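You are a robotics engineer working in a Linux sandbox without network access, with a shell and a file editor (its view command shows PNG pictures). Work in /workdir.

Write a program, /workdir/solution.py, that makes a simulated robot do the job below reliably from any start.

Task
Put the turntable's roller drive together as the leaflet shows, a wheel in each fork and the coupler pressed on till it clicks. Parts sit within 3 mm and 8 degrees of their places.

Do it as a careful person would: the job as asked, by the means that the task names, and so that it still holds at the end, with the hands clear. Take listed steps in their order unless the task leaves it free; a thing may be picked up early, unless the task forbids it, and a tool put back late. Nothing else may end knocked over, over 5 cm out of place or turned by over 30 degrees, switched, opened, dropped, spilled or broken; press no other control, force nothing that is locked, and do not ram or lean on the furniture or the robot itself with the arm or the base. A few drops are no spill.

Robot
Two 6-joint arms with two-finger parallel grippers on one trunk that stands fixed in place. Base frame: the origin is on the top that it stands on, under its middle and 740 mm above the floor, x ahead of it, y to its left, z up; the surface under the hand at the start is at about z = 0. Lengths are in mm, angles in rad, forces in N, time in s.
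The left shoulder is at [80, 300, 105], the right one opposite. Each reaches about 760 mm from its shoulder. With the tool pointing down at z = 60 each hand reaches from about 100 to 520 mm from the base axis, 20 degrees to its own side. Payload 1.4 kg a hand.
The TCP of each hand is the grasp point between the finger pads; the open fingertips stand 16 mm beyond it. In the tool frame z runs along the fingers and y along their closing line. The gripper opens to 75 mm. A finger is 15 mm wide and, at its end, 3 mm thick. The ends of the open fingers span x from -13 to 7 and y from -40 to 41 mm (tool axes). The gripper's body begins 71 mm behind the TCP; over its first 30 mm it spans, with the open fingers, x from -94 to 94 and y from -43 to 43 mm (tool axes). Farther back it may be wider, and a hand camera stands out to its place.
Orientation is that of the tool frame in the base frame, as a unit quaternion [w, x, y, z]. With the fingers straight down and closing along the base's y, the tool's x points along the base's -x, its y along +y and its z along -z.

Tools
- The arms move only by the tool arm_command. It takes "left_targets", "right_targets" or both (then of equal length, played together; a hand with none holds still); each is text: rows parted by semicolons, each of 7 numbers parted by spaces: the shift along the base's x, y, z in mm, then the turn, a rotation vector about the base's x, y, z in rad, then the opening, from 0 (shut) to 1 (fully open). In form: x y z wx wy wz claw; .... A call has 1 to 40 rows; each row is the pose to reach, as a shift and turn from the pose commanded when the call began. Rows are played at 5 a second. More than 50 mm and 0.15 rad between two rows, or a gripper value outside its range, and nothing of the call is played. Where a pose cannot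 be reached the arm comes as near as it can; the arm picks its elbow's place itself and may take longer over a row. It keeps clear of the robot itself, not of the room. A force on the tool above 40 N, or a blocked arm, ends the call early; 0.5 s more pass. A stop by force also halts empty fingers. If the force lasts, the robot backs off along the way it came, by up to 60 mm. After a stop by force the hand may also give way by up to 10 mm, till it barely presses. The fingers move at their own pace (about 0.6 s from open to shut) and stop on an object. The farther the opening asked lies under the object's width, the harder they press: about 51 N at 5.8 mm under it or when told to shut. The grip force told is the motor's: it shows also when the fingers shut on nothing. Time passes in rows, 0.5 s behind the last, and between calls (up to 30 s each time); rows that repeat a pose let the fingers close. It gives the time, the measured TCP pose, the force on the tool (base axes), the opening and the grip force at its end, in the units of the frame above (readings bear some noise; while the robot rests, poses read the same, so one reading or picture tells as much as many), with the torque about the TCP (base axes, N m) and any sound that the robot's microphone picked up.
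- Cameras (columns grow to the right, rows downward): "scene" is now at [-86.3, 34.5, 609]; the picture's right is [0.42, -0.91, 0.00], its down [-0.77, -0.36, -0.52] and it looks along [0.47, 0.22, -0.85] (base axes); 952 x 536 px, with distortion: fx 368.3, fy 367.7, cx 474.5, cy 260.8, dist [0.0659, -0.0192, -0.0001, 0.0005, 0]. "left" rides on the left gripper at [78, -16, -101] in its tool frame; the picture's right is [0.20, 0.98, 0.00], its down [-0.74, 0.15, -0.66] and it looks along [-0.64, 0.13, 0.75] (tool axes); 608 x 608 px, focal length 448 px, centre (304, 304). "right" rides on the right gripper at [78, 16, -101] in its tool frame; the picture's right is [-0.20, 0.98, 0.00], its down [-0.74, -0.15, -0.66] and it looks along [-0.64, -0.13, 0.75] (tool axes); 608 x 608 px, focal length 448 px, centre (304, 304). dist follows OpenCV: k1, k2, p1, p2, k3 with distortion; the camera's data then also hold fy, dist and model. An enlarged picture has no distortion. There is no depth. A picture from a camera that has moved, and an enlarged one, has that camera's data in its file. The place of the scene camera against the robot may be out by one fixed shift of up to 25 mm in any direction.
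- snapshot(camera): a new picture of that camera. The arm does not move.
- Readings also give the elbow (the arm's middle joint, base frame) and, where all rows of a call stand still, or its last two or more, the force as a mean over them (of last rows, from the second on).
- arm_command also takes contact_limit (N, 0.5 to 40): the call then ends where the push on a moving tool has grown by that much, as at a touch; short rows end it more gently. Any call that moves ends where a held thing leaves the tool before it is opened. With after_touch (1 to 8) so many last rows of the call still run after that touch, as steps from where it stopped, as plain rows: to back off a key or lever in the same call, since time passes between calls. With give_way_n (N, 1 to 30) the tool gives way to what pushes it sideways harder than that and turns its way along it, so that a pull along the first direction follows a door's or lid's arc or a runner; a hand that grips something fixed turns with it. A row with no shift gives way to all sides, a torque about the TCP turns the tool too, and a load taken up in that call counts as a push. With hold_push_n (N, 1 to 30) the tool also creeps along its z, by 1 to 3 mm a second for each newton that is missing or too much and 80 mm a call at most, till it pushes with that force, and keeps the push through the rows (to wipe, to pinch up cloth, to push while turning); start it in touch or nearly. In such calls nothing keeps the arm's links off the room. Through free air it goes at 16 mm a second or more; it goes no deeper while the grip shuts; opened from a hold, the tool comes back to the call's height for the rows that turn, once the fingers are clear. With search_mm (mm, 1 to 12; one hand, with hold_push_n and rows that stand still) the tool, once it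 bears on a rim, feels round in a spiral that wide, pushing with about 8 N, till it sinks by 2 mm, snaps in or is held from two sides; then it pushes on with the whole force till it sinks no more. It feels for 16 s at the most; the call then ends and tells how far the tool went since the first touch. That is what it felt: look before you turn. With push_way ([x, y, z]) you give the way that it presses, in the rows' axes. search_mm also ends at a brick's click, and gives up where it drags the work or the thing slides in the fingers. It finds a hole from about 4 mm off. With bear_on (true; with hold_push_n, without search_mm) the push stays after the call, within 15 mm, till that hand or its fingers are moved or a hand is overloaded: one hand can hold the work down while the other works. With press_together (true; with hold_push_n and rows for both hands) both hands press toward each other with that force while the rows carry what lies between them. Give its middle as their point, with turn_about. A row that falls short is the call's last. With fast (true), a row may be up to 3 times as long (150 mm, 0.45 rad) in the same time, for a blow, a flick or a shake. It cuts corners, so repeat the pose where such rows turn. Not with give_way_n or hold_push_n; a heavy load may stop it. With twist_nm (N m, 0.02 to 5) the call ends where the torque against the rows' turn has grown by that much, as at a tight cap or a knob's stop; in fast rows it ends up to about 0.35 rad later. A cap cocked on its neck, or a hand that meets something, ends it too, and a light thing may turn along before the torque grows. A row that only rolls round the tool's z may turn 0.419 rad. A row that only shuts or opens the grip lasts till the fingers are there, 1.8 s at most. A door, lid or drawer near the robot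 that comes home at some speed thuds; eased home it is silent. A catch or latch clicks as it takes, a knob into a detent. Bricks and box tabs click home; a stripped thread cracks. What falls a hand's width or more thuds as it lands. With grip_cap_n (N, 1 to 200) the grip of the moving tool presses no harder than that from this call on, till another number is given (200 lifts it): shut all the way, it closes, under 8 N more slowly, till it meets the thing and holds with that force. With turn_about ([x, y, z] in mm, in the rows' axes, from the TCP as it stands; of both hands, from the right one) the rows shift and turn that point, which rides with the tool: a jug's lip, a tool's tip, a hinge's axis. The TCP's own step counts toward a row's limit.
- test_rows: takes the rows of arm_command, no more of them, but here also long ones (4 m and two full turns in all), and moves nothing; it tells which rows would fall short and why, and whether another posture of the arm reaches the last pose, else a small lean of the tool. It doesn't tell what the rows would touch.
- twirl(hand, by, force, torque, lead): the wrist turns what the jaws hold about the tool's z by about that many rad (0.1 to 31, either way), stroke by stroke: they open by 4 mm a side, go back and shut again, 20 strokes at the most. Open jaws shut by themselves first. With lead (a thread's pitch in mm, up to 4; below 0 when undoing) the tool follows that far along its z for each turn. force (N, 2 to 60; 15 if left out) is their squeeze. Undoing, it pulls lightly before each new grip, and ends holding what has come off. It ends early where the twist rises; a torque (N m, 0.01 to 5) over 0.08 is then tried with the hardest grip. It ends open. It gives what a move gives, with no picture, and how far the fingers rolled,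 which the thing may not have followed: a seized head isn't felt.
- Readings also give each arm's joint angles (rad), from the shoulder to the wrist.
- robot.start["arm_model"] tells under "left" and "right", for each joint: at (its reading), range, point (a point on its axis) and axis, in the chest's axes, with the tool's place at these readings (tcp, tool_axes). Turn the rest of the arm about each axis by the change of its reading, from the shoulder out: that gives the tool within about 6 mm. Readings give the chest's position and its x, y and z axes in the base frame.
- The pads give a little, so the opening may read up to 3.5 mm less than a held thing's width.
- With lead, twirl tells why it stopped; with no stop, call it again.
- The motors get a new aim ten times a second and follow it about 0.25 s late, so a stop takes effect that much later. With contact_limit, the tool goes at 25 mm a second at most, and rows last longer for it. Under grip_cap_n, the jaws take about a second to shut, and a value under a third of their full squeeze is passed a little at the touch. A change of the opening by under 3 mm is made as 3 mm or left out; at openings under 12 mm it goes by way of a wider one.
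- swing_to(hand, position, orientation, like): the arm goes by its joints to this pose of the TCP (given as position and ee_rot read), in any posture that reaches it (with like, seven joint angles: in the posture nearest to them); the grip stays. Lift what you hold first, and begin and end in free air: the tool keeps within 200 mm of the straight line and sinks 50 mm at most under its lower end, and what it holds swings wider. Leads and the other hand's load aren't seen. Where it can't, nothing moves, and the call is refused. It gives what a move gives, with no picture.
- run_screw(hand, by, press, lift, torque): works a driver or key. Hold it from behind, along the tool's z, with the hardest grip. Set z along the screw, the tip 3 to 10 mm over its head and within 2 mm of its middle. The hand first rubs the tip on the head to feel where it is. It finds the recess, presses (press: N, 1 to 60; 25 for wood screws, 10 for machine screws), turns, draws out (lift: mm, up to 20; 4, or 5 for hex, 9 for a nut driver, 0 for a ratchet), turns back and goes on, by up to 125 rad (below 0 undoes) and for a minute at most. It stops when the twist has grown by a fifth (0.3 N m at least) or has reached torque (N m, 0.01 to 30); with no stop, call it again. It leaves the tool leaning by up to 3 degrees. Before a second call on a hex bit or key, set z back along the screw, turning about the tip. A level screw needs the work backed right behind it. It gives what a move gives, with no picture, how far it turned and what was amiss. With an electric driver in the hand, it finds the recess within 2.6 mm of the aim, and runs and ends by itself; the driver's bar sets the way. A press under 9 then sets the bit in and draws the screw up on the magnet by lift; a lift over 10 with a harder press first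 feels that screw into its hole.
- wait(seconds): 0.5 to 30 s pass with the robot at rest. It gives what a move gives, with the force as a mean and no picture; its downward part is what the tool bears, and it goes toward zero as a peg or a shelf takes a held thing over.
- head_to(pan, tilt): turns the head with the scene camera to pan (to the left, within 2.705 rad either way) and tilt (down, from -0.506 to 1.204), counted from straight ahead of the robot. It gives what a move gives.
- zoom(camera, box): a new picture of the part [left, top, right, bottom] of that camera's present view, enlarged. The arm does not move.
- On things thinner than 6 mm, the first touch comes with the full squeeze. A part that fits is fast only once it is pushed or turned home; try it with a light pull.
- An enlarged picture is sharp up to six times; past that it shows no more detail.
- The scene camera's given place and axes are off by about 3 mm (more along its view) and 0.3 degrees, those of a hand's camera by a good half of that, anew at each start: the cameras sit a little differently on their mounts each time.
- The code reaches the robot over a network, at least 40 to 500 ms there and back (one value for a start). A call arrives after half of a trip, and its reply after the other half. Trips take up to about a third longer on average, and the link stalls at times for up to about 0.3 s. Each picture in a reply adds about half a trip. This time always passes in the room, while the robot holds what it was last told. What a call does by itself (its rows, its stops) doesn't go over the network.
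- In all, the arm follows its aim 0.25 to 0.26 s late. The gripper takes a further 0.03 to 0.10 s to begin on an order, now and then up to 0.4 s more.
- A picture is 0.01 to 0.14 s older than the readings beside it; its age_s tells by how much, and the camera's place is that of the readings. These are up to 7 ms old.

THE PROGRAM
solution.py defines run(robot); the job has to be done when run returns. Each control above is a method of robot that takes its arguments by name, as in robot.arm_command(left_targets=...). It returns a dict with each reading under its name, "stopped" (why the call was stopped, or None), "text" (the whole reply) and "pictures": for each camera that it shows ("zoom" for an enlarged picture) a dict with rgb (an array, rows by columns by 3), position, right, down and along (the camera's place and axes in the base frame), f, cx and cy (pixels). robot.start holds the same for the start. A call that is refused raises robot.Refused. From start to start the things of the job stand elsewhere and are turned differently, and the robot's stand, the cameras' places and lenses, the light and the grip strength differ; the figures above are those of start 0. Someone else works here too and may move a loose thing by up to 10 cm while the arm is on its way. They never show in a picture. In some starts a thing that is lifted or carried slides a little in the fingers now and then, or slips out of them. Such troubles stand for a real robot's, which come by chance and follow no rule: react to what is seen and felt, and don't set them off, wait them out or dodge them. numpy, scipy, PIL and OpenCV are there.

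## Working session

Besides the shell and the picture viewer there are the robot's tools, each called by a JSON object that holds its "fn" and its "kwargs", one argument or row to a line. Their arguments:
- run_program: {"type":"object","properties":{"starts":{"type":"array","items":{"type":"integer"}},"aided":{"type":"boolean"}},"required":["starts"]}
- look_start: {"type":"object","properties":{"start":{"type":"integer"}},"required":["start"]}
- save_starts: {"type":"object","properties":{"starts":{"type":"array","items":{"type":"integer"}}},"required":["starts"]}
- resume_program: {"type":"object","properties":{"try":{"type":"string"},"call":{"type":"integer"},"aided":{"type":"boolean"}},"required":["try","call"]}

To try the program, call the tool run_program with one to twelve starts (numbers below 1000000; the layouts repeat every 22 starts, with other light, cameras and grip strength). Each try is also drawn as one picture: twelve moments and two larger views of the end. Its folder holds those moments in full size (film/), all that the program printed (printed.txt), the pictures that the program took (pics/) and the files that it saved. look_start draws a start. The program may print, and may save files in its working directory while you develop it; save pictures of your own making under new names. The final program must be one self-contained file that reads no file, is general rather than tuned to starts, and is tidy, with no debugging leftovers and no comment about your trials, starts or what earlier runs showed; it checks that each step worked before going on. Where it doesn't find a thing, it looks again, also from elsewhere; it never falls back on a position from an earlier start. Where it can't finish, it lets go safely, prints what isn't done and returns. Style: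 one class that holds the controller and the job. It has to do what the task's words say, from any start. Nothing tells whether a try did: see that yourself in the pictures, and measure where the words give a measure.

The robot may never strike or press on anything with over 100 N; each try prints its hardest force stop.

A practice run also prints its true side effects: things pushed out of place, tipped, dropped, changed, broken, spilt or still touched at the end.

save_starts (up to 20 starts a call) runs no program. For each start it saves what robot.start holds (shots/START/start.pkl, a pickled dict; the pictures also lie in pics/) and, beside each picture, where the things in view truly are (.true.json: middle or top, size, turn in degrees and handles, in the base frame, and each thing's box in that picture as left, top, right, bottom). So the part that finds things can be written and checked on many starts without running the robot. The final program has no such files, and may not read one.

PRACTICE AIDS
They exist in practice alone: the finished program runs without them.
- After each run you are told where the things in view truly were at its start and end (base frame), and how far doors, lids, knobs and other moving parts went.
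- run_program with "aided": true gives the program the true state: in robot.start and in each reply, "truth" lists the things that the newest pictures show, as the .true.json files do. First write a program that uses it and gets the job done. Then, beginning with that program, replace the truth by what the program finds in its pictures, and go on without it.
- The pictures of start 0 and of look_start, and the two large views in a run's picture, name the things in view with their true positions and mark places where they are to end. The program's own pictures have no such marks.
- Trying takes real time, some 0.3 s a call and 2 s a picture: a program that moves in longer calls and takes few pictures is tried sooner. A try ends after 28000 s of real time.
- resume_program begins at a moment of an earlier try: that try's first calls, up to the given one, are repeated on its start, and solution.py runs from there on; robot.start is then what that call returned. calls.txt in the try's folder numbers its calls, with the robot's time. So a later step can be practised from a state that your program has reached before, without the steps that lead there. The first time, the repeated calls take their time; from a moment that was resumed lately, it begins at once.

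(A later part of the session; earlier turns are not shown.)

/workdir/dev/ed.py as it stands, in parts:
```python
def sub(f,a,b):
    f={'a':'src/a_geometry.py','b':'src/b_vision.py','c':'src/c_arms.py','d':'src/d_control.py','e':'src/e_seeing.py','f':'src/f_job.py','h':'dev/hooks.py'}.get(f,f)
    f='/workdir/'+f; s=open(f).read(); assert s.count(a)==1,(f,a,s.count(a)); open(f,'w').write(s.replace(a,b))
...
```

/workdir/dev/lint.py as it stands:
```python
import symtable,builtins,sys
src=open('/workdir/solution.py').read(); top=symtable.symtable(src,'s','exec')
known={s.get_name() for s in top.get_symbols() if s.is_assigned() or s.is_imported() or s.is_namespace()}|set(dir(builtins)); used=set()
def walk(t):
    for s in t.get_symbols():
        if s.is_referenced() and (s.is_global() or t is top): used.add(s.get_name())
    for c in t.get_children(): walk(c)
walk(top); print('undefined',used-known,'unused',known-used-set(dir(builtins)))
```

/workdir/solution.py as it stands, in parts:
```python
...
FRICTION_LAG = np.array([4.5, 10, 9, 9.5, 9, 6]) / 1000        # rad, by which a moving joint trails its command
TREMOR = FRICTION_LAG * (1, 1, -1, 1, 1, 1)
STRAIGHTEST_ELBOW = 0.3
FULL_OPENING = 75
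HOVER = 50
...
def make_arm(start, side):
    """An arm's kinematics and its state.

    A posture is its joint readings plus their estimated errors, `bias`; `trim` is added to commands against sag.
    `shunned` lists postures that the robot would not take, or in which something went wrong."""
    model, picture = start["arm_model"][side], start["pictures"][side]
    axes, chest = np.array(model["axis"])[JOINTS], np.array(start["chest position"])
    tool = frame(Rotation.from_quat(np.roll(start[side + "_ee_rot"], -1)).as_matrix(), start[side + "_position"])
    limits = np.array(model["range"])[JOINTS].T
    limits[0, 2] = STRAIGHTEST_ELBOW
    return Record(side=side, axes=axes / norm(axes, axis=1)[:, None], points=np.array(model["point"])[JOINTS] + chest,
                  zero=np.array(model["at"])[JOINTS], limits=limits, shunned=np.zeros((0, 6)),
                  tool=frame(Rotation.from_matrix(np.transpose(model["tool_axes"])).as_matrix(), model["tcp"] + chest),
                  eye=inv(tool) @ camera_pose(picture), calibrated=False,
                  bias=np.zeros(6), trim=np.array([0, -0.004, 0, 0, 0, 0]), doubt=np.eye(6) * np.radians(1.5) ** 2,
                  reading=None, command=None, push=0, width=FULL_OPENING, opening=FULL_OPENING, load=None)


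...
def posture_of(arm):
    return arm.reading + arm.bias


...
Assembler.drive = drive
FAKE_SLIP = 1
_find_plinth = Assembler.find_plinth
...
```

```bash
cd /workdir; cat src/f_job.py; cat dev/mk.sh
```

```text
    # ------------------------------------------------------------ handling

    def seats(self, kind, number):
        """The poses that a part may end in."""
        if kind is WHEEL:
            return self.plinth @ self.guide @ FORKS[number] @ kind.likeness
        return self.plinth @ (shift(z=13) if kind is GUIDE else shift(z=23) @ turn("z", -90)) @ kind.likeness

    def fittings(self):
        """The boss and the parts that are seated round it, as obstacles."""
        floor = self.plinth @ self.guide @ shift(z=-13)
        obstacles = [(floor, (0, 0, 10), 14)] + [(floor @ third @ shift(80), (5, 0, 22), 11)
                                                 for third in THIRDS[self.filled()]]
        if (GUIDE.name, 0) in self.seated:
            obstacles += [(floor, (0, 0, 16), 20)] + [(floor @ third @ shift(x), half, 0) for third in THIRDS
                                                      for x, half in ((45, (27, 6, 7)), (80, (10, 13, 15)))]
        return obstacles

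    def grasps(self, arm, kind, pose, seats):
        """Ways to grasp a part: the tool's poses, and what each costs apart from getting there.

        A part that lies badly on the plinth may be taken as it is, to be righted on the open table."""
        twists = turn("z", np.arange(-45, 46, 15) if kind is WHEEL else [0])
        holds = pairs(pairs(turn(kind.axis, np.arange(0, 360, 10)), twists), turn("y", np.arange(-180, 180, 7.5)))
        tools = pose @ holds @ DOWN @ inv(PINCH)
        tools = tools[(lean(tools) < 48) & (np.abs(tools[:, 2, 1]) < 0.37)]
        tips = carry(tools, finger_points(kind.width + 12))[..., 2].min(1)
        lift = (underside(kind, pose) + kind.tip_floor - tips).clip(0)
        tools, lift = shift(z=lift[lift < 5]) @ tools[lift < 5], lift[lift < 5]
        skews = skew(kind, inv(tools) @ pose)
        cramp = (4 - gaps(carry(tools, finger_points(kind.width + 12)), self.fittings()).min(1)).clip(0)
        askew = np.minimum(skews ** 2 / 20, 60 if underside(kind, pose) > FLOOR / 2 else np.inf)
        onward = np.full(len(tools), 50.0)
        if arm is self.main and skews.min(initial=90) < MOST_SKEW:
            square = skews < MOST_SKEW
            costs = self.rate(arm, pairs(seats, inv(pose) @ tools[square]), kind.width)[0]
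            onward[square] = np.minimum(costs.reshape(len(seats), -1).min(0), 50)
        return tools, 3 * lift + 8 * cramp ** 2 + askew + 40 * np.abs(tools[:, 2, 1]) + onward

    def bother(self, arm, kind, pose, seats):
        """The cost of the arm's best grasp of a part."""
        tools, costs = self.grasps(arm, kind, pose, seats)
        return (costs + self.rate(arm, tools, kind.width + 12)[0]).min(initial=np.inf)

    def descend(self, arm, aim, stages):
        """Comes down toward the tool pose that `aim` measures anew after each move, and returns that pose.

        A stage is a height over the pose and the leeway allowed there."""
        goal = aim()
        for height, leeway in stages:
            for attempt in range(10):
                if miss_of(arm, shift(z=height) @ goal, leeway) < 1 + attempt / 8:
                    break
                self.reach(arm, shift(z=height) @ goal, leeway)
                goal = aim()
            else:
                raise RuntimeError("the hand does not come to its mark")
        return goal

    def settle(self, arm, kind, pose):
        """Puts a part's measured pose into its usual form, and learns from it if it lies plainly on the table."""
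        if kind is WHEEL:
            pose = squared(pose, (0, 0, 1))
        if angle(pose[2, 2]) < 9 and abs(underside(kind, pose)) < 20:
            pose = self.learn(arm, pose, underside(kind, pose), kind.spread) @ pose
        return pose

    def pick(self, arm, kind, pose, seats):
        """Grasps the part that was seen at that pose, and lifts it."""
        if not arm.calibrated:
            self.calibrate(arm)
        self.grip(arm, kind.width + 13)
        for stay in (0, 8, 20, 60, 500):
            pose = shift(z=max(0, -underside(kind, pose))) @ pose
            tools, costs = self.grasps(arm, kind, pose, seats)
            change = np.abs(solve(arm, shift(z=HOVER) @ tools)[0] - posture_of(arm))
            best = self.visit(arm, tools, extra=costs + 2 * change[:, 5] + stay * (change.max(1) > 0.2))
            if stay and change[best].max() <= 0.2:
                break
            view = self.picture(arm)
            pose = self.spot(kind, view, arm, near=pose[:3, 3])
            if pose is None:
                raise RuntimeError(f"the {kind.name} is no longer where it was seen")
            pose = self.settle(arm, kind, pose)
        else:
            raise RuntimeError(f"the hand does not come over the {kind.name}")
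        hold = inv(pose) @ tools[best]

        def aim():
            nonlocal pose
            view.camera = tool_of(arm) @ arm.eye
            pose, support = fit([self.close_up(view, arm, pose[:3, 3], kind.reach + 10)], kind, pose, 3, 2)
            if support < kind.enough - 0.08:
                raise RuntimeError(f"the {kind.name} is no longer where it was seen")
            pose = self.settle(arm, kind, pose)
            return pose @ hold

        self.descend(arm, aim, ((22, (4, 4, 5)), (0, (1.8, 2.5, 1.3))))
        held = inv(tool_of(arm)) @ pose
        self.grip(arm, 0, grip_cap_n=kind.squeeze)
        if abs(arm.width - kind.width + 1) > 4:
            raise RuntimeError(f"the fingers did not close on the {kind.name}")
        arm.load = Record(kind=kind, held=shift(y=-held[1, 3]) @ held, source=tool_of(arm))
        self.rise(arm, 42)
        self.see_load(arm, view)

    def see_load(self, arm, view):
        """Measures how the part now lies in the fingers; returns the enlarged view of it."""
        kind, tool = arm.load.kind, tool_of(arm)
        view.camera = tool @ arm.eye
        pose = tool @ arm.load.held
        close = self.close_up(view, arm, pose[:3, 3], kind.reach + 12)
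        best = fit([close], kind, pose, 0.5, 0.7, reach=0.6)
        if best[1] < 0.9:
            wider = fit([close], kind, pose, (2, 0.3, 2) if kind is WHEEL else 2, 3, reach=2)
            best = wider if wider[1] > best[1] + 0.04 else best
        if best[1] < 0.7:
            turns = pairs(turn("y", [-20, 0, 20]), turn("z", [-15, 0, 15] if kind is WHEEL else [0]))
            trials = tool @ pairs(shift(*block((-4, 0, 4), (0,), (-3, 0, 3, 6)).T) @ PINCH, turns)
            trials = match(close, kind, trials @ inv(PINCH) @ arm.load.held, 0, 2)[:5]
            wider = best_of(fit([close], kind, trial, 3, 8) for trial in trials)
            best = wider if wider[1] > best[1] + 0.04 else best
        if best[1] < kind.enough - 0.1:
            raise RuntimeError(f"the {kind.name} is not to be made out in the fingers")
        arm.load.held = inv(tool) @ best[0]
        if kind is WHEEL:
            arm.load.held = squared(arm.load.held, (0, 0, -1))
        return close

    def release(self, arm):
        """Opens the fingers a little and rises clear."""
        opening, arm.load = arm.load.kind.width + 10, None
        self.grip(arm, opening)
        self.rise(arm, 48)

    def set_down(self, arm):
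        """Stands the held part, as upright as the arm allows, on a bare spot that suits the main arm.

        Failing that, it goes back to where it was taken from."""
        kind, held = arm.load.kind, arm.load.held
        room = room_in(self.bare | bare_table(self.survey(0.3)) | bare_table(self.survey(-0.3)))[::10, ::10]
        spots = TABLE_GRID[::10, ::10]
        main_span, span = (norm(spots[..., :2] - one.points[0, :2], axis=-1) for one in (self.main, arm))
        fuss = (np.abs(main_span - 330) / 6 + (span - 470).clip(0) / 2 + (200 - span).clip(0) / 2
                + norm(spots[..., :2] - tool_of(arm)[:2, 3], axis=-1) / 15 + (kind.reach + 70 - room).clip(0) / 2
                + (280 - norm(spots, axis=-1)).clip(0) / 2)
        fuss[room < kind.reach + 25] = np.inf
        order = np.argsort(fuss, axis=None)[:30]
        poses = pairs(shift(*spots.reshape(-1, 3)[order].T), turn("z", np.arange(0, 360, 30)))
        onward = self.rate(self.main, shift(z=-underside(kind, np.eye(4))) @ poses @ DOWN @ inv(PINCH), kind.width + 12)
        onward = np.minimum(onward[0], 150).reshape(len(order), -1)
        onward = np.minimum(onward, np.roll(onward, 6, 1)) if kind is WHEEL else np.tile(onward.min(1)[:, None], 12)
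        tilts = np.arange(-180, 180, 7.5)
        holds = inv(held) @ PINCH @ turn("y", tilts) @ inv(PINCH)
        useful = lean(holds) <= min(lean(inv(held)) + 0.1, 50)
        lift = -np.minimum(underside(kind, holds @ held), carry(holds, finger_points(kind.width))[..., 2].min(1) - 2)
        tools = pairs(poses, (shift(z=lift) @ holds)[useful])
        costs = np.add.outer(onward + fuss.ravel()[order, None], tilts[useful] ** 2 / 9)
        try:
            goal = tools[self.visit(arm, tools, 40, costs.ravel())]
        except RuntimeError:
            goal = arm.load.source
            self.visit(arm, shift(z=[10]) @ goal, 30)
        self.reach(arm, shift(z=10) @ goal, (3, 3, 3))
        self.follow(arm, solve(arm, shift(z=[-3]) @ goal, posture_of(arm)[None])[0], pace=4)
        self.release(arm)

    def fetch(self, kind, seats):
        """Ends with a part of that kind held squarely in the main hand, by way of the table if need be."""
        for _ in range(5):
            pose = self.find(kind)
            if kind is WHEEL:
                pose = squared(pose, (0, 0, 1))
            self.park(next(arm for arm in self.arms if arm is not self.main))
            arm = min(self.arms, key=lambda arm: self.bother(arm, kind, pose, seats) + 20 * (arm is not self.main))
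            if arm is not self.main:
                self.park(self.main)
            self.pick(arm, kind, pose, seats)
            if arm is self.main and skew(kind, arm.load.held) < MOST_SKEW:
                return
            self.set_down(arm)
            self.park(arm)
        raise RuntimeError(f"the {kind.name} does not come squarely into the hand")

    def see_guide(self, views, forks):
        """Measures how the guide, with wheels in these forks, lies in the dish, where it may have turned.

        The first view, the wide one, leads; in the others, a shadow's edge is easily taken for the guide's."""
        whole = Record(skin=[("brown", solids_of(GUIDE) + placed(FORKS[forks], solids_of(WHEEL)[:1]))])

        def measure(guess):
            slack, tilt = (1.5, 1.5, 0.001), (0.001, 0.001, 3)
            return fit(views, whole, fit(views[:1], whole, guess, slack, tilt, reach=4)[0], slack, tilt, reach=0.6)

        pose, support = measure(self.plinth @ self.guide)
        if support < 0.7:
            trials = match(views[0], whole, self.plinth @ self.guide @ turn("z", np.arange(-57, 60, 3)), 0, 2)
            pose, support = best_of([(pose, support), *map(measure, trials[:2])])
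        if support < 0.3 or norm((pose - self.plinth)[:2, 3]) > 4:
            self.seated.discard((GUIDE.name, 0))
            raise RuntimeError("the roller guide is not where it was put")
        self.guide = inv(self.plinth) @ pose

    def insert(self, kind, number):
        """Brings the held part to its seat and lets go of it there."""
        arm, self.unsure = self.main, True
        which = self.visit(arm, self.seats(kind, number) @ inv(arm.load.held))

        def aim():
            view = self.see_plinth(arm)
            close = self.see_load(arm, view)
            if kind is WHEEL:
                views = [without(part, solids_of(kind), tool_of(arm) @ arm.load.held) for part in (view, close)]
                self.see_guide(views, self.filled())
            return self.seats(kind, number)[which] @ inv(arm.load.held)

        brink = kind.stages[-1][0]
        for x, y in ((0, 0), (0, 0), (0.8, 0), (-0.8, 0), (0, 0.8), (0, -0.8)):
            goal = self.descend(arm, lambda: aim() @ shift(x, y), kind.stages[-1:] if x or y else kind.stages)
            stop = max(0, FLOOR + FORK_TOP - (goal @ FINGERTIP)[2, 3]) if kind is WHEEL else 0
            if self.sinks(arm, goal, brink - 8, 2.5) and self.sinks(arm, goal, stop, max(2.2, 3.5 - stop)):
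                if kind is WHEEL:
                    self.square_guide(arm, shift(z=stop) @ goal)
                if kind is not COUPLER or self.press(arm, goal):
                    return self.release(arm)
            self.follow(arm, [self.posture_for(arm, shift(z=brink + 1) @ goal)])
        raise RuntimeError(f"the {kind.name} does not go into its place")

    def sinks(self, arm, goal, height, leeway):
        """Eases the hand down to a height over the goal, and tells whether it got there."""
        self.ease(arm, shift(z=height) @ goal)
        return (tool_of(arm) - goal)[2, 3] < height + leeway

    def square_guide(self, arm, goal):
        """Turns a guide that has strayed back to its place, by the wheel that is still held in its fork."""
        if abs(heading(self.guide)) > 2.5:
            back = turn("z", -np.clip(heading(self.guide), -12, 12))
            self.ease(arm, self.plinth @ back @ inv(self.plinth) @ goal)
            self.guide = back @ self.guide

    def press(self, arm, goal):
        """Pushes the coupler down, a little harder each time, then takes the push off; tells whether it clicked."""
        self.clicked = False
        postures = solve(arm, shift(z=-np.arange(0, 70, 1.5)) @ goal, np.tile(posture_of(arm), (47, 1)))[0]
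        for row in range(2, len(postures), 2):
            self.drive(arm, postures[row - 1:row + 1])
            if self.clicked or arm.push > MOST_PUSH:
                break
        self.drive(arm, postures[row::-2])
        return self.clicked

    def check(self, kind, number):
        """Tells, by a look from where the hand is, whether the guide or a wheel sits in its place."""
        arm = self.main
        view = self.see_plinth(arm)
        if kind is WHEEL:
            self.see_guide([view], sorted({*self.filled(), number}))
        seat = self.seats(kind, number)[0]
        close = self.close_up(view, arm, seat[:3, 3], kind.reach + 15)
        pose, support = fit([close], kind, seat, (0.5, 0.2, 3) if kind is WHEEL else 2, 3)
        off = inv(seat) @ pose
        self.seated.discard((kind.name, number))
        if support < 0.42 or norm(off[:3, 3] + (0, 0, 0.7)) > 2.6 or max(skew(kind, DOWN @ off), abs(heading(off))) > 7:
            return False
        if kind is GUIDE:
            self.guide = shift(z=13) @ turn("z", heading(off))
        self.seated.add((kind.name, number))
        return True

    def inspect(self, kind, number):
        """Tells whether the guide or a wheel sits in its place, with a second look from the side if need be."""
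        turns = np.arange(0, 360, 15)
        for aside in (0, 90):
            tools = shift(z=60) @ self.seats(kind, number)[0] @ turn("z", turns) @ DOWN @ inv(PINCH)
            self.visit(self.main, tools, 0, np.abs((turns - aside + 90) % 180 - 90))
            if self.check(kind, number):
                return True
        return False

    def withdraw(self):
        """Raises the hands from wherever they were stopped. A coupler that has clicked home stays there."""
        for arm in self.arms:
            if arm.load and arm.load.kind is COUPLER and self.clicked:
                self.release(arm)
            if tool_of(arm)[2, 3] < 100:
                self.rise(arm, min(50, 110 - tool_of(arm)[2, 3]))

    def empty_hands(self):
        for arm in self.arms:
            if arm.load:
                self.set_down(arm)

    # ------------------------------------------------------------ the job

    def filled(self):
        return [number for number in range(3) if (WHEEL.name, number) in self.seated]

    def undone(self):
        return [(kind, number) for kind, number in STEPS
                if not (self.clicked if kind is COUPLER else (kind.name, number) in self.seated)]

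    def next_step(self):
        """Fits the next part or, when all are on, looks the wheels over once more; tells whether the job is done."""
        self.withdraw()
        if self.plinth is None:
            self.find_plinth()
        self.empty_hands()
        if not self.undone():
            return all(self.inspect(WHEEL, number) for number in range(3))
        kind, number = self.undone()[0]
        if kind is COUPLER or not (self.unsure and self.inspect(kind, number)):
            self.unsure = False
            self.fetch(kind, self.seats(kind, number))
            self.insert(kind, number)
            if kind is not COUPLER and not self.check(kind, number):
                raise RuntimeError(f"the {kind.name} does not sit in its place")
        self.unsure = False
        return False

    def run(self):
        troubles = (RuntimeError, self.robot.Refused)
        for arm in self.arms:
            with suppress(*troubles):
                self.park(arm, np.degrees(-arm.reading[0]) * np.sign(arm.points[0, 1]))
        for _ in range(40):
            try:
                if self.setbacks > 7 or self.next_step():
                    break
                self.setbacks, self.sightings = 0, []
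                for arm in self.arms:
                    arm.shunned = arm.shunned[:0]
            except troubles as trouble:
                print(f"Trying again, as {trouble}.")
                self.setbacks += 1
                for arm in self.arms:
                    arm.shunned = np.vstack([arm.shunned, posture_of(arm)])
        for step in (self.withdraw, self.empty_hands, lambda: self.park(self.main), lambda: self.park(self.main, 50)):
            with suppress(*troubles):
                step()
        for kind, number in self.undone():
            print(f"Not done: the {kind.name} {number + 1} is not in its place.")


def run(robot):
    Assembler(robot).run()
#!/bin/bash
# builds dev/job.py from the parts; with "dev" adds the logging hooks to solution.py
cd /workdir; cat src/[a-f]_*.py > dev/job.py
if [ "$1" = dev ]; then cat dev/job.py dev/hooks.py > solution.py; elif [ "$1" = final ]; then cp dev/job.py solution.py; fi
```

```bash
cd /workdir; . dev/env; python - <<'E'
from ed import *
sub('c', "TREMOR = FRICTION_LAG * (1, 1, -1, 1, 1, 1)\n", "TREMOR = FRICTION_LAG * (1, 1, -1, 1, 1, 1)\nUSUAL_TRIM = np.array([0, -0.004, 0, 0, 0, 0])\n")
sub('c', "trim=np.array([0, -0.004, 0, 0, 0, 0]),", "trim=USUAL_TRIM,")
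sub('f', """                    arm.shunned = np.vstack([arm.shunned, posture_of(arm)])
        for step""", """                    arm.shunned, arm.trim = np.vstack([arm.shunned, posture_of(arm)]), USUAL_TRIM
        for step""")
sub('h', "FAKE_SLIP = 1", "FAKE_SLIP = 0")
E
dev/mk.sh final; python dev/lint.py; grep -n "trim" solution.py; wc solution.py; cat src/a_geometry.py
```

```text
undefined set() unused {'run'}
448:    A posture is its joint readings plus their estimated errors, `bias`; `trim` is added to commands against sag.
459:                  bias=np.zeros(6), trim=USUAL_TRIM, doubt=np.eye(6) * np.radians(1.5) ** 2,
634:            commands = postures[first:first + 40] - arm.bias + arm.trim
639:        steps = self.steps_to(arm, postures - arm.bias + arm.trim)
678:            arm.trim = np.clip(arm.trim + 0.5 * lack, -0.02, 0.02)
1311:                    arm.shunned, arm.trim = np.vstack([arm.shunned, posture_of(arm)]), USUAL_TRIM
 1320  8564 70065 solution.py
"""Puts the turntable's roller drive together: guide over the boss, a wheel in each fork, coupler on the shaft.

The scene camera finds the parts. Every grasp and every insertion is then steered by the hand's own camera,
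which measures the held part and its place from the same spot, by fitting their outlines to its pictures.
Lengths are in mm, forces in N; a pose is a 4x4 matrix, in the base frame unless its name says otherwise.
"""
import re
from contextlib import suppress
from itertools import product
from types import SimpleNamespace as Record

import cv2
import numpy as np
from numpy.linalg import inv, norm
from scipy.spatial.transform import Rotation


# ---------------------------------------------------------------- poses

def frame(rotation, at=(0, 0, 0)):
    """The pose, or stack of poses, with this rotation matrix and origin."""
    rotation, at = np.asarray(rotation, float), np.asarray(at, float)
    pose = np.zeros(np.broadcast_shapes(rotation.shape[:-2], at.shape[:-1]) + (4, 4))
    pose[..., :3, :3], pose[..., :3, 3], pose[..., 3, 3] = rotation, at, 1
    return pose


def shift(x=0, y=0, z=0):
    return frame(np.eye(3), np.stack(np.broadcast_arrays(x, y, z), -1))


def turn(axis, degrees):
    """A turn, or a stack of turns, about "x", "y" or "z"."""
    vector = np.multiply.outer(np.radians(degrees), np.eye(3)["xyz".index(axis)])
    return frame(Rotation.from_rotvec(vector).as_matrix())


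def carry(pose, points):
    return points @ np.swapaxes(pose[..., :3, :3], -1, -2) + pose[..., None, :3, 3]


def difference(goal, pose):
    """The shift and the rotation vector that take `pose` to `goal`."""
    rotation = goal[..., :3, :3] @ np.swapaxes(pose[..., :3, :3], -1, -2)
    return np.concatenate([goal[..., :3, 3] - pose[..., :3, 3], Rotation.from_matrix(rotation).as_rotvec()], -1)


def moved(pose, step):
    """The pose after a shift and a turn about its own origin."""
    return frame(Rotation.from_rotvec(step[3:]).as_matrix() @ pose[:3, :3], pose[:3, 3] + step[:3])


def pairs(first, second):
    """Every pose of the first stack followed by every pose of the second."""
    return (np.reshape(first, (-1, 1, 4, 4)) @ second).reshape(-1, 4, 4)


def angle(cosine):
    return np.degrees(np.arccos(np.clip(cosine, -1, 1)))


def heading(pose):
    return np.degrees(np.arctan2(pose[1, 0], pose[0, 0]))


# ---------------------------------------------------------------- shapes, each a list of convex solids

def block(xs, ys, zs):
    return np.array(list(product(xs, ys, zs)), float)


def lathe(*profile, sides=40):
    """The solid that the (radius, height) points sweep round z."""
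    around = np.arange(sides) * 2 * np.pi / sides
    return np.vstack([np.c_[r * np.cos(around), r * np.sin(around), np.full(sides, z)] for r, z in profile])


def placed(poses, solids):
    return [carry(pose, solid) for pose in np.reshape(poses, (-1, 4, 4)) for solid in solids]


def guide_arm():
    solids = [block((18, 72), (-5.8, 5.8), (2.1, 7.05))]
    solids += [block((70.55, 89.35), (side * 10.8, side * 13.45), (2.1, 4.2)) for side in (1, -1)]
    for bar in ((70.55, 73.85), (86.05, 89.35)):
        solids.append(block(bar, (-10.4, 10.4), (2.1, 7.8)))
        prong = np.vstack([block(bar, (2.65, 6.85), (7, 12.25)), block(bar, (4.25, 6.85), (14.7,))])
        solids += [prong, prong * (1, -1, 1)]
    return solids


def fingers(opening):
    """Both fingers, in the tool's frame."""
    sections = [np.array([[back, inner, z], [front, inner, z], [ridge, outer, z], [.6 * back + .1 * ridge, outer, z]])
                for z, back, front, ridge, inner, outer in
                ((16, -5.8, 6.3, 4.75, 0, 2.5), (15, -7.4, 7, 5.45, 0, 3), (-10.8, -29.3, 8.5, 5.9, .6, 7.25),
                 (-45, -60, 11, 8.4, 3.1, 19.1), (-70, -65, 13, 5.1, 3.1, 30.4))]
    return [(np.vstack(sections[a:b]) + (0, opening / 2, 0)) * (1, side, 1)
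            for side in (1, -1) for a, b in ((0, 3), (2, 4), (3, 5))]


THIRDS = turn("z", [0, 120, 240])
DOWN = turn("y", 180)
FORKS = THIRDS @ shift(79.95, 0, -2)    # where the wheels sit, in the guide's frame
FLOOR = 34                          # the floor of the plinth's dish, over the table
FORK_TOP = 8.6                      # over that floor; fingers that went lower would drag the guide round as they open
PINCH = shift(0.5, 0, 11.5)         # where a held part's origin lies, in the tool's frame
FINGERTIP = shift(z=16)
LOBE = np.vstack([block((0,), (-2.5, 2.5), (10, 17.8)), block((15,), (-4.8, 4.8), (10, 17.8))])
STUB = lathe((2.25, 5.3), (2.25, 10.25), (1.95, 10.55), sides=16)

# A kind of thing: `skin` lists its solids by tone, `blob` gives the radii of its core and of the ring of
# background round it, `enough` and `hint` the support at which it counts as seen or is worth a closer look,
# `rests` the ways in which it can lie (the usual one first), `likeness` the turns that leave it the same,
# and `stages` the heights and leeways at which it is lined up over its seat.
# A part's origin is where the fingers pinch it.
GUIDE = Record(
    name="roller guide", width=39.9, squeeze=25, axis="z", tone="brown", blob=(19, 34), enough=0.6, hint=0.2,
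    reach=90, tip_floor=9.5, spread=(0.5, 0.3, 0.3), likeness=THIRDS,
    stages=((32, (3, 3, 3)), (19, (1.2, 1.2, 2))),
    skin=[("brown", placed(shift(z=-13), [lathe((19.85, 0), (19.85, 15.45), (19.35, 15.95))]
                          + placed(THIRDS, guide_arm())))],
    rests=[turn("z", np.arange(0, 120, 5))])
WHEEL = Record(
    name="wheel", width=22, squeeze=25, axis="x", tone="black", blob=(7, 22), enough=0.6, hint=0.45,
    reach=12, tip_floor=2.5, spread=(1.2, 90, 2), likeness=turn("z", [0, 180]),
    stages=((26, (2.5, 2.5, 3)), (16.5, (0.45, 1.2, 1.6))),
    skin=[("black", placed(turn("y", 90), [lathe((10, -5.32), (11, -4.32), (11, 4.32), (10, 5.32))])),
          ("cream", placed(turn("y", 90), [STUB])), ("cream", placed(turn("y", -90), [STUB]))],
    rests=[turn("z", np.arange(0, 180, 20)), turn("z", np.arange(0, 360, 30)) @ turn("y", 56)])
COUPLER = Record(
    name="coupler", width=34, squeeze=45, axis="z", tone="yellow", blob=(13, 30), enough=0.45, hint=0.3,
    reach=18, tip_floor=2, spread=(1.2, 2, 2), likeness=THIRDS,
    stages=((22, (2.5, 2.5, 3)), (12.5, (0.55, 0.55, 1.6))),
    skin=[("gold", placed(shift(z=-7), [lathe((16.7, 0), (17, .3), (17, 10.7), (16.7, 11))]
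                          + placed(THIRDS, [LOBE]))),
          ("relief", placed(shift(z=-7) @ THIRDS, [LOBE[1::2] * (1.015, 1.05, 0.985)]))],
    rests=[turn("z", np.arange(0, 120, 15)), turn("z", np.arange(0, 120, 15)) @ DOWN,
           *np.split(pairs(turn("z", np.arange(0, 360, 18)) @ turn("y", 90), turn("z", np.arange(0, 120, 15))), 4)])
PLINTH = Record(
    name="plinth",
    skin=[("inside", [lathe((75, 0), sides=120)]), ("track", [lathe((85, -.01), sides=120)]),
          ("white", [block(np.linspace(-115, 115, 12), np.linspace(-115, 115, 12), (2, 4.8))])])
LEAFLET = Record(
    name="leaflet",
    skin=[("white", [np.vstack([block((x,), np.linspace(-210, 210, 9), (z,))
                                for x, z in zip(np.linspace(0, 152, 6), np.linspace(0, 263, 6))]),
                     block((0, 192), np.linspace(-210, 210, 9), (0,))])])


def solids_of(kind):
    return [solid for _, solids in kind.skin for solid in solids]


def underside(kind, pose):
    """The height of the thing's lowest point."""
    return carry(pose, np.vstack(solids_of(kind)))[..., 2].min(-1)


def squared(wheel, up):
    """The same wheel, spun about its axle till its z points as nearly along `up` as it can."""
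    axle = wheel[:3, 0]
    across = np.cross(up, axle) / norm(np.cross(up, axle))
    return frame(np.c_[axle, across, np.cross(axle, across)], wheel[:3, 3])
```

```bash
cd /workdir; cat src/b_vision.py
```

```text
# ---------------------------------------------------------------- pictures

CELL = 3
TABLE_GRID = np.moveaxis(np.mgrid[-200:800:CELL, -850:850:CELL, :1][..., 0], 0, -1).astype(float)


def colours(rgb):
    """Warmth, greenness and lightness, as logarithms, so that a shadow changes only the last."""
    red, green, blue = np.moveaxis(np.log(rgb + 4.0), -1, 0)
    return red - blue, green - (red + blue) / 2, (red + green + blue) / 3


def white_of(camera, picture):
    """A camera's colour cast, from the blue table or, for a hand's camera, from the dark gripper."""
    warm, green, _ = colours(cv2.blur(picture["rgb"], (5, 5)))
    known, tint = (warm < np.percentile(warm, 20), 0.58) if camera == "scene" else (np.s_[540:600, 150:500], 0.06)
    return np.median(warm[known]) + tint, np.median(green[known])


def make_view(picture, camera, white):
    """A picture ready for measuring.

    Each tone is an image of which at least one channel rises by 1 or more on what has that colour."""
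    rgb, middle = picture["rgb"], np.array([picture["cx"], picture["cy"]]) - 0.5
    hidden = np.zeros(rgb.shape[:2], np.uint8)
    if "dist" in picture:
        lens, ideal = (np.array([[picture["f"], 0, middle[0]], [0, picture[fy], middle[1]], [0, 0, 1]])
                       for fy in ("fy", "f"))
        rgb, lit = (cv2.undistort(image, lens, np.array(picture["dist"]), None, ideal) for image in (rgb, hidden + 255))
        hidden[lit < 255] = 1
    rgb = cv2.GaussianBlur(rgb.astype(np.float32), (0, 0), 0.8)
    warm, green, light = colours(rgb)
    warm, green = cv2.GaussianBlur(warm, (0, 0), 0.7) - float(white[0]), green - float(white[1])
    brown, gold = np.clip(warm / 0.5, -1.1, 1.4), (warm + 2 * green) / 0.6
    track, relief = (warm - 0.6 * light) / 0.2, (light + warm) / 0.12
    tones = {"brown": [brown.clip(-0.2), brown - 0.9 * light], "yellow": [(1.5 * gold - 1.75).clip(0, 1.3)],
             "gold": [gold.clip(-1.2, 2.4)], "relief": [relief, -relief], "blue": [-warm / 0.57],
             "black": [-light / 0.6 - np.abs(warm + 0.05) / 0.35], "cream": [light / 0.6],
             "white": [light / 1.5 - np.abs(warm) / 0.5], "track": [track], "inside": [-track]}
    return Record(camera=camera, focal=picture["f"], middle=middle, bulge=picture.get("dist", [0])[0],
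                  rgb=rgb, tones={tone: np.dstack(channels) for tone, channels in tones.items()}, hidden=hidden)


def in_camera(view, points):
    return (points - view.camera[:3, 3]) @ view.camera[:3, :3]


def project(view, points):
    local = in_camera(view, points)
    return local[..., :2] / np.maximum(local[..., 2:], 1) * view.focal + view.middle


def magnification(view, pose):
    """Pixels to the mm at that place."""
    return view.focal / max(in_camera(view, pose[:3, 3])[2], 60)


def sample(image, pixels, outside=None):
    """The image at these pixels; beyond its border, `outside` or else the nearest value."""
    if not pixels.size:
        return np.zeros(pixels.shape[:-1] + image.shape[2:], image.dtype)
    border = dict(borderMode=cv2.BORDER_REPLICATE) if outside is None else dict(borderValue=outside)
    grid = np.clip(pixels, -3e4, 3e4).astype(np.float32).reshape(len(pixels), -1, 2)
    return cv2.remap(image, grid, None, cv2.INTER_LINEAR, **border).reshape(pixels.shape[:-1] + image.shape[2:])


def hulls(view, solids, pose):
    """For each solid, the corners of its outline, as points of the solid and as pixels."""
    for solid in solids:
        solid = solid[in_camera(view, carry(pose, solid))[:, 2] > 25]
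        if len(solid) > 2:
            pixels = project(view, carry(pose, solid))
            order = cv2.convexHull(pixels.astype(np.float32), returnPoints=False)[:, 0]
            yield solid[order], pixels[order]


def shadow(view, solids, pose, margin=0):
    """The pixels that the solids cover, widened by a margin in mm."""
    mask, width = np.zeros_like(view.hidden), int(2 * margin * magnification(view, pose))
    for _, pixels in hulls(view, solids, pose):
        corners = np.round(pixels * 16).astype(np.int32)
        cv2.fillConvexPoly(mask, corners, 1, shift=4)
        if width:
            cv2.polylines(mask, [corners], True, 1, width, shift=4)
    return mask


def without(view, solids, pose, margin=1):
    """The view with these solids marked as hiding what is behind them."""
    return Record(**{**vars(view), "hidden": view.hidden | shadow(view, solids, pose, margin)})


def outline(view, kind, pose, spacing=4):
    """For each tone of the thing: points on the visible outline, and the outward normals in the picture."""
    hidden, found = view.hidden, []
    camera = (inv(pose) @ view.camera)[:3, 3]
    for tone, solids in sorted(kind.skin, key=lambda part: norm(np.vstack(part[1]).mean(0) - camera)):
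        points, normals = [np.zeros((0, 3))], [np.zeros((0, 2))]
        for corners, pixels in hulls(view, solids, pose):
            sides, ahead = np.roll(pixels, -1, 0) - pixels, np.roll(corners, -1, 0) - corners
            lengths = norm(sides, axis=1) + 1e-9
            along = np.arange(spacing / 2, lengths.sum(), spacing)
            side = np.searchsorted(np.cumsum(lengths), along)
            share = 1 - (np.cumsum(lengths)[side] - along) / lengths[side]
            points.append(corners[side] + ahead[side] * share[:, None])
            normals.append(sides[side, ::-1] * (1, -1) / lengths[side, None])
        points, normals = np.vstack(points), np.vstack(normals)
        pixels, own = project(view, carry(pose, points)), shadow(view, solids, pose)
        shown = sample(hidden, pixels, outside=1) == 0
        points, normals, pixels = points[shown], normals[shown], pixels[shown]
        free = (sample(own | view.hidden, pixels[:, None] + normals[:, None] * [[2], [4]], outside=1) == 0).all(1)
        found.append((tone, points[free], normals[free]))
        if kind is not PLINTH:
            hidden = hidden | own
    return found


def strength(tone, rise):
    """How well a rise of the tone suits an edge. The track is faint, so that a steep rise is something else."""
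    return np.minimum(rise, 2.6 - rise if tone in ("track", "inside") else 1.3).clip(-1, 1.3)


def edges(view, tone, pixels, normals, reach):
    """How far along each normal the thing's edge lies, to a fraction of a pixel, and whether there is one."""
    steps = np.arange(-reach - 3, reach + 4.0)
    total = np.cumsum(sample(view.tones[tone], pixels[:, None] + steps[:, None] * normals[:, None]), 1)
    total = np.pad(total, ((0, 0), (1, 0), (0, 0)))
    rise = (total[:, 3:-4] - total[:, :-7] - total[:, 7:] + total[:, 4:-3]).max(2) / 3
    peak = rise >= cv2.dilate(rise, np.ones((1, 7)))
    score = np.where(peak, strength(tone, rise), -1)
    best = np.argmax(score * np.exp(-0.5 * (steps[3:-3] / reach) ** 2), 1)
    offset, across = steps[3:-3][best], np.arange(-3, 3.1, 0.5)
    for _ in range(2):
        profile = sample(view.rgb, pixels[:, None] + (offset[:, None] + across)[..., None] * normals[:, None])
        profile = profile - profile[:, -2:].mean(1, keepdims=True)
        jump = profile[:, :2].mean(1, keepdims=True)
        share = (profile * jump).sum(2) / ((jump ** 2).sum(2) + 1e-6)
        offset = offset + np.clip((share.clip(0, 1).mean(1) - 0.5) * 6.5, -1.5, 1.5)
    return offset, score[np.arange(len(best)), best] > 0.4


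def fit(views, kind, pose, slack, tilt, reach=3.0):
    """Moves the pose till the thing's outline lies on the edges in the views.

    `slack` (mm) and `tilt` (degrees) tell how far the pose may be off, along and about its own axes.
    Returns the pose and the share of the outline that the pictures bear out."""
    axes = np.kron(np.eye(2), pose[:3, :3])
    spread = np.r_[np.broadcast_to(slack, 3), np.radians(np.broadcast_to(tilt, 3))]
    prior, guess = axes @ np.diag(spread ** -2.0) @ axes.T, pose
    for span in (reach, reach, reach / 2, reach / 3, min(reach / 4, 0.7), 0.5):
        marks, count = [], 0
        for view in views:
            pixel_span = max(2, int(span * magnification(view, pose)))
            for tone, points, normals in outline(view, kind, pose):
                if len(points):
                    pixels = project(view, carry(pose, points))
                    offset, good = edges(view, tone, pixels, normals, pixel_span)
                    marks.append((view, points[good], (pixels + offset[:, None] * normals)[good], normals[good],
                                  max(0.7, pixel_span / 4), 2.5 if tone == "relief" else 1))
                    count += len(points)
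        if sum(len(mark[1]) for mark in marks) < 10:
            return guess, 0.0
        for _ in range(4):
            rows, misses, weights = [], [], []
            for view, points, targets, normals, tolerance, softness in marks:
                points = carry(pose, points)
                local = in_camera(view, points)
                slope = np.c_[normals, -(normals * local[:, :2]).sum(1) / local[:, 2]] * view.focal / local[:, 2:]
                slope = slope @ view.camera[:3, :3].T
                rows.append(np.c_[slope, np.cross(points - pose[:3, 3], slope)] / softness)
                misses.append(((targets - project(view, points)) * normals).sum(1) / softness)
                weights.append(1 / (1 + (misses[-1] / tolerance) ** 2))
            rows, misses, weights = np.vstack(rows), np.concatenate(misses), np.concatenate(weights)
            weighted = rows.T * weights * min(8, 200 / len(rows))
            pose = moved(pose, np.linalg.solve(weighted @ rows + prior,
                                               weighted @ misses + prior @ difference(guess, pose)))
    return pose, (weights > 0.4).sum() / count


def best_of(fits):
    return max(fits, key=lambda result: result[1])


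def match(view, kind, poses, span, step):
    """Slides each pose over the level round it; returns them at their best places, the best first."""
    slide = np.arange(-span, span + step / 2, step)
    slides = block(slide, slide, (0,))
    results = []
    for pose in poses:
        total, scale = np.zeros(len(slides)), magnification(view, pose)
        parts = outline(view, kind, pose, max(2, step * scale))
        for tone, points, normals in parts:
            pixels = project(view, carry(pose, points) + slides[:, None])
            inner, outer = (sample(view.tones[tone], pixels + side * max(1.2, 0.8 * step * scale) * normals)
                            for side in (-1, 1))
            total += (strength(tone, (inner - outer).max(2)) * (sample(view.hidden, pixels, outside=1) == 0)).sum(1)
        count = sum(len(points) for _, points, _ in parts)
        results.append((total.max() / (count + 5), shift(*slides[total.argmax()]) @ pose))
    return [pose for _, pose in sorted(results, key=lambda result: -result[0])]


def recognise(view, kind, place, level):
    """The pose of a part that lies near the place, and how well the picture bears it out.

    Of two poses that fit about as well, the one that explains more edges wins."""
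    def length(pose, within=view):
        return sum(len(points) for _, points, _ in outline(within, kind, pose))

    ray = (view.camera[:3, 3] - place) / norm(view.camera[:3, 3] - place)
    depths, fits = shift(*np.outer(ray, np.arange(-15, 16, 5))), []
    guesses = (guess for rests in kind.rests
               for trial in match(view, kind, shift(*place[:2], level - underside(kind, rests)) @ rests, 12, 1.5)[:3]
               for guess in match(view, kind, depths @ trial, 3, 0.75)[:4])
    for count, guess in enumerate(guesses, 1):
        fits.append(fit([view], kind, guess, 8, 6))
        if count in (4, 8, 12) and best_of(fits)[1] > 0.8:
            break
    pose, support = max(fits, key=lambda result: result[1] ** 4 * length(result[0]))
    wide = Record(**{**vars(view), "middle": view.middle + 300, "hidden": np.pad(view.hidden * 0, 300)})
    shown = min(1, length(pose) / (0.55 * length(pose, wide) + 1))
    return pose, support * shown * (abs(underside(kind, pose) - level) < 45)


def plan_view(view, tone, height):
    """The tone and its visibility on a grid over the table, as if all that is seen lay at that height."""
    pixels = project(view, TABLE_GRID + (0, 0, height))
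    return sample(view.tones[tone], pixels)[..., 0], np.float32(sample(view.hidden, pixels, outside=1) == 0)


def bare_table(view, within=np.inf):
    """The cells of the grid that the view shows as bare table, within that distance of the camera."""
    blue, shown = plan_view(view, "blue", 0)
    bare = np.uint8((blue > 0.6) & (shown > 0) & (norm(TABLE_GRID - view.camera[:3, 3], axis=-1) < within))
    return cv2.morphologyEx(bare, cv2.MORPH_OPEN, np.ones((9, 9)))


def room_in(cells):
    """How far each of the cells lies from their border."""
    return cv2.distanceTransform(np.pad(cells, 1), cv2.DIST_L2, 5)[1:-1, 1:-1] * CELL


def blobs(view, kind, level):
    """Places on that level where a patch of the part's tone and size stands alone, the clearest first."""
    tone, shown = plan_view(view, kind.tone, level + 10)
    core, ring = kind.blob
    x, y = np.mgrid[-45:46:CELL, -45:46:CELL]
    radius, sector = np.hypot(x, y), np.floor(np.arctan2(y, x) * 3 / np.pi) % 6

    def mean(image, area):
        kernel = np.float32(area / area.sum())
        cover = cv2.filter2D(shown, -1, kernel)
        return np.where(cover > 0.4, cv2.filter2D(image * shown, -1, kernel) / np.maximum(cover, 0.4), np.nan)

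    band = np.abs(radius - ring) <= 1.5 * CELL
    inner = mean(tone, radius <= core)
    contrast = np.nan_to_num(inner - mean(tone, band))
    alone = np.nan_to_num(inner - np.fmax.reduce([mean(tone, band & (sector == k)) for k in range(6)]))
    peaks = (contrast > 0.4) & (contrast >= cv2.dilate(contrast, np.ones((2 * core // CELL + 1,) * 2)))
    if level == 0:
        peaks &= mean(plan_view(view, "blue", 10)[0], band) > 0.3
    return (TABLE_GRID[peaks] + (0, 0, level + 10))[np.argsort(-(alone + 0.2 * contrast)[peaks])]
```

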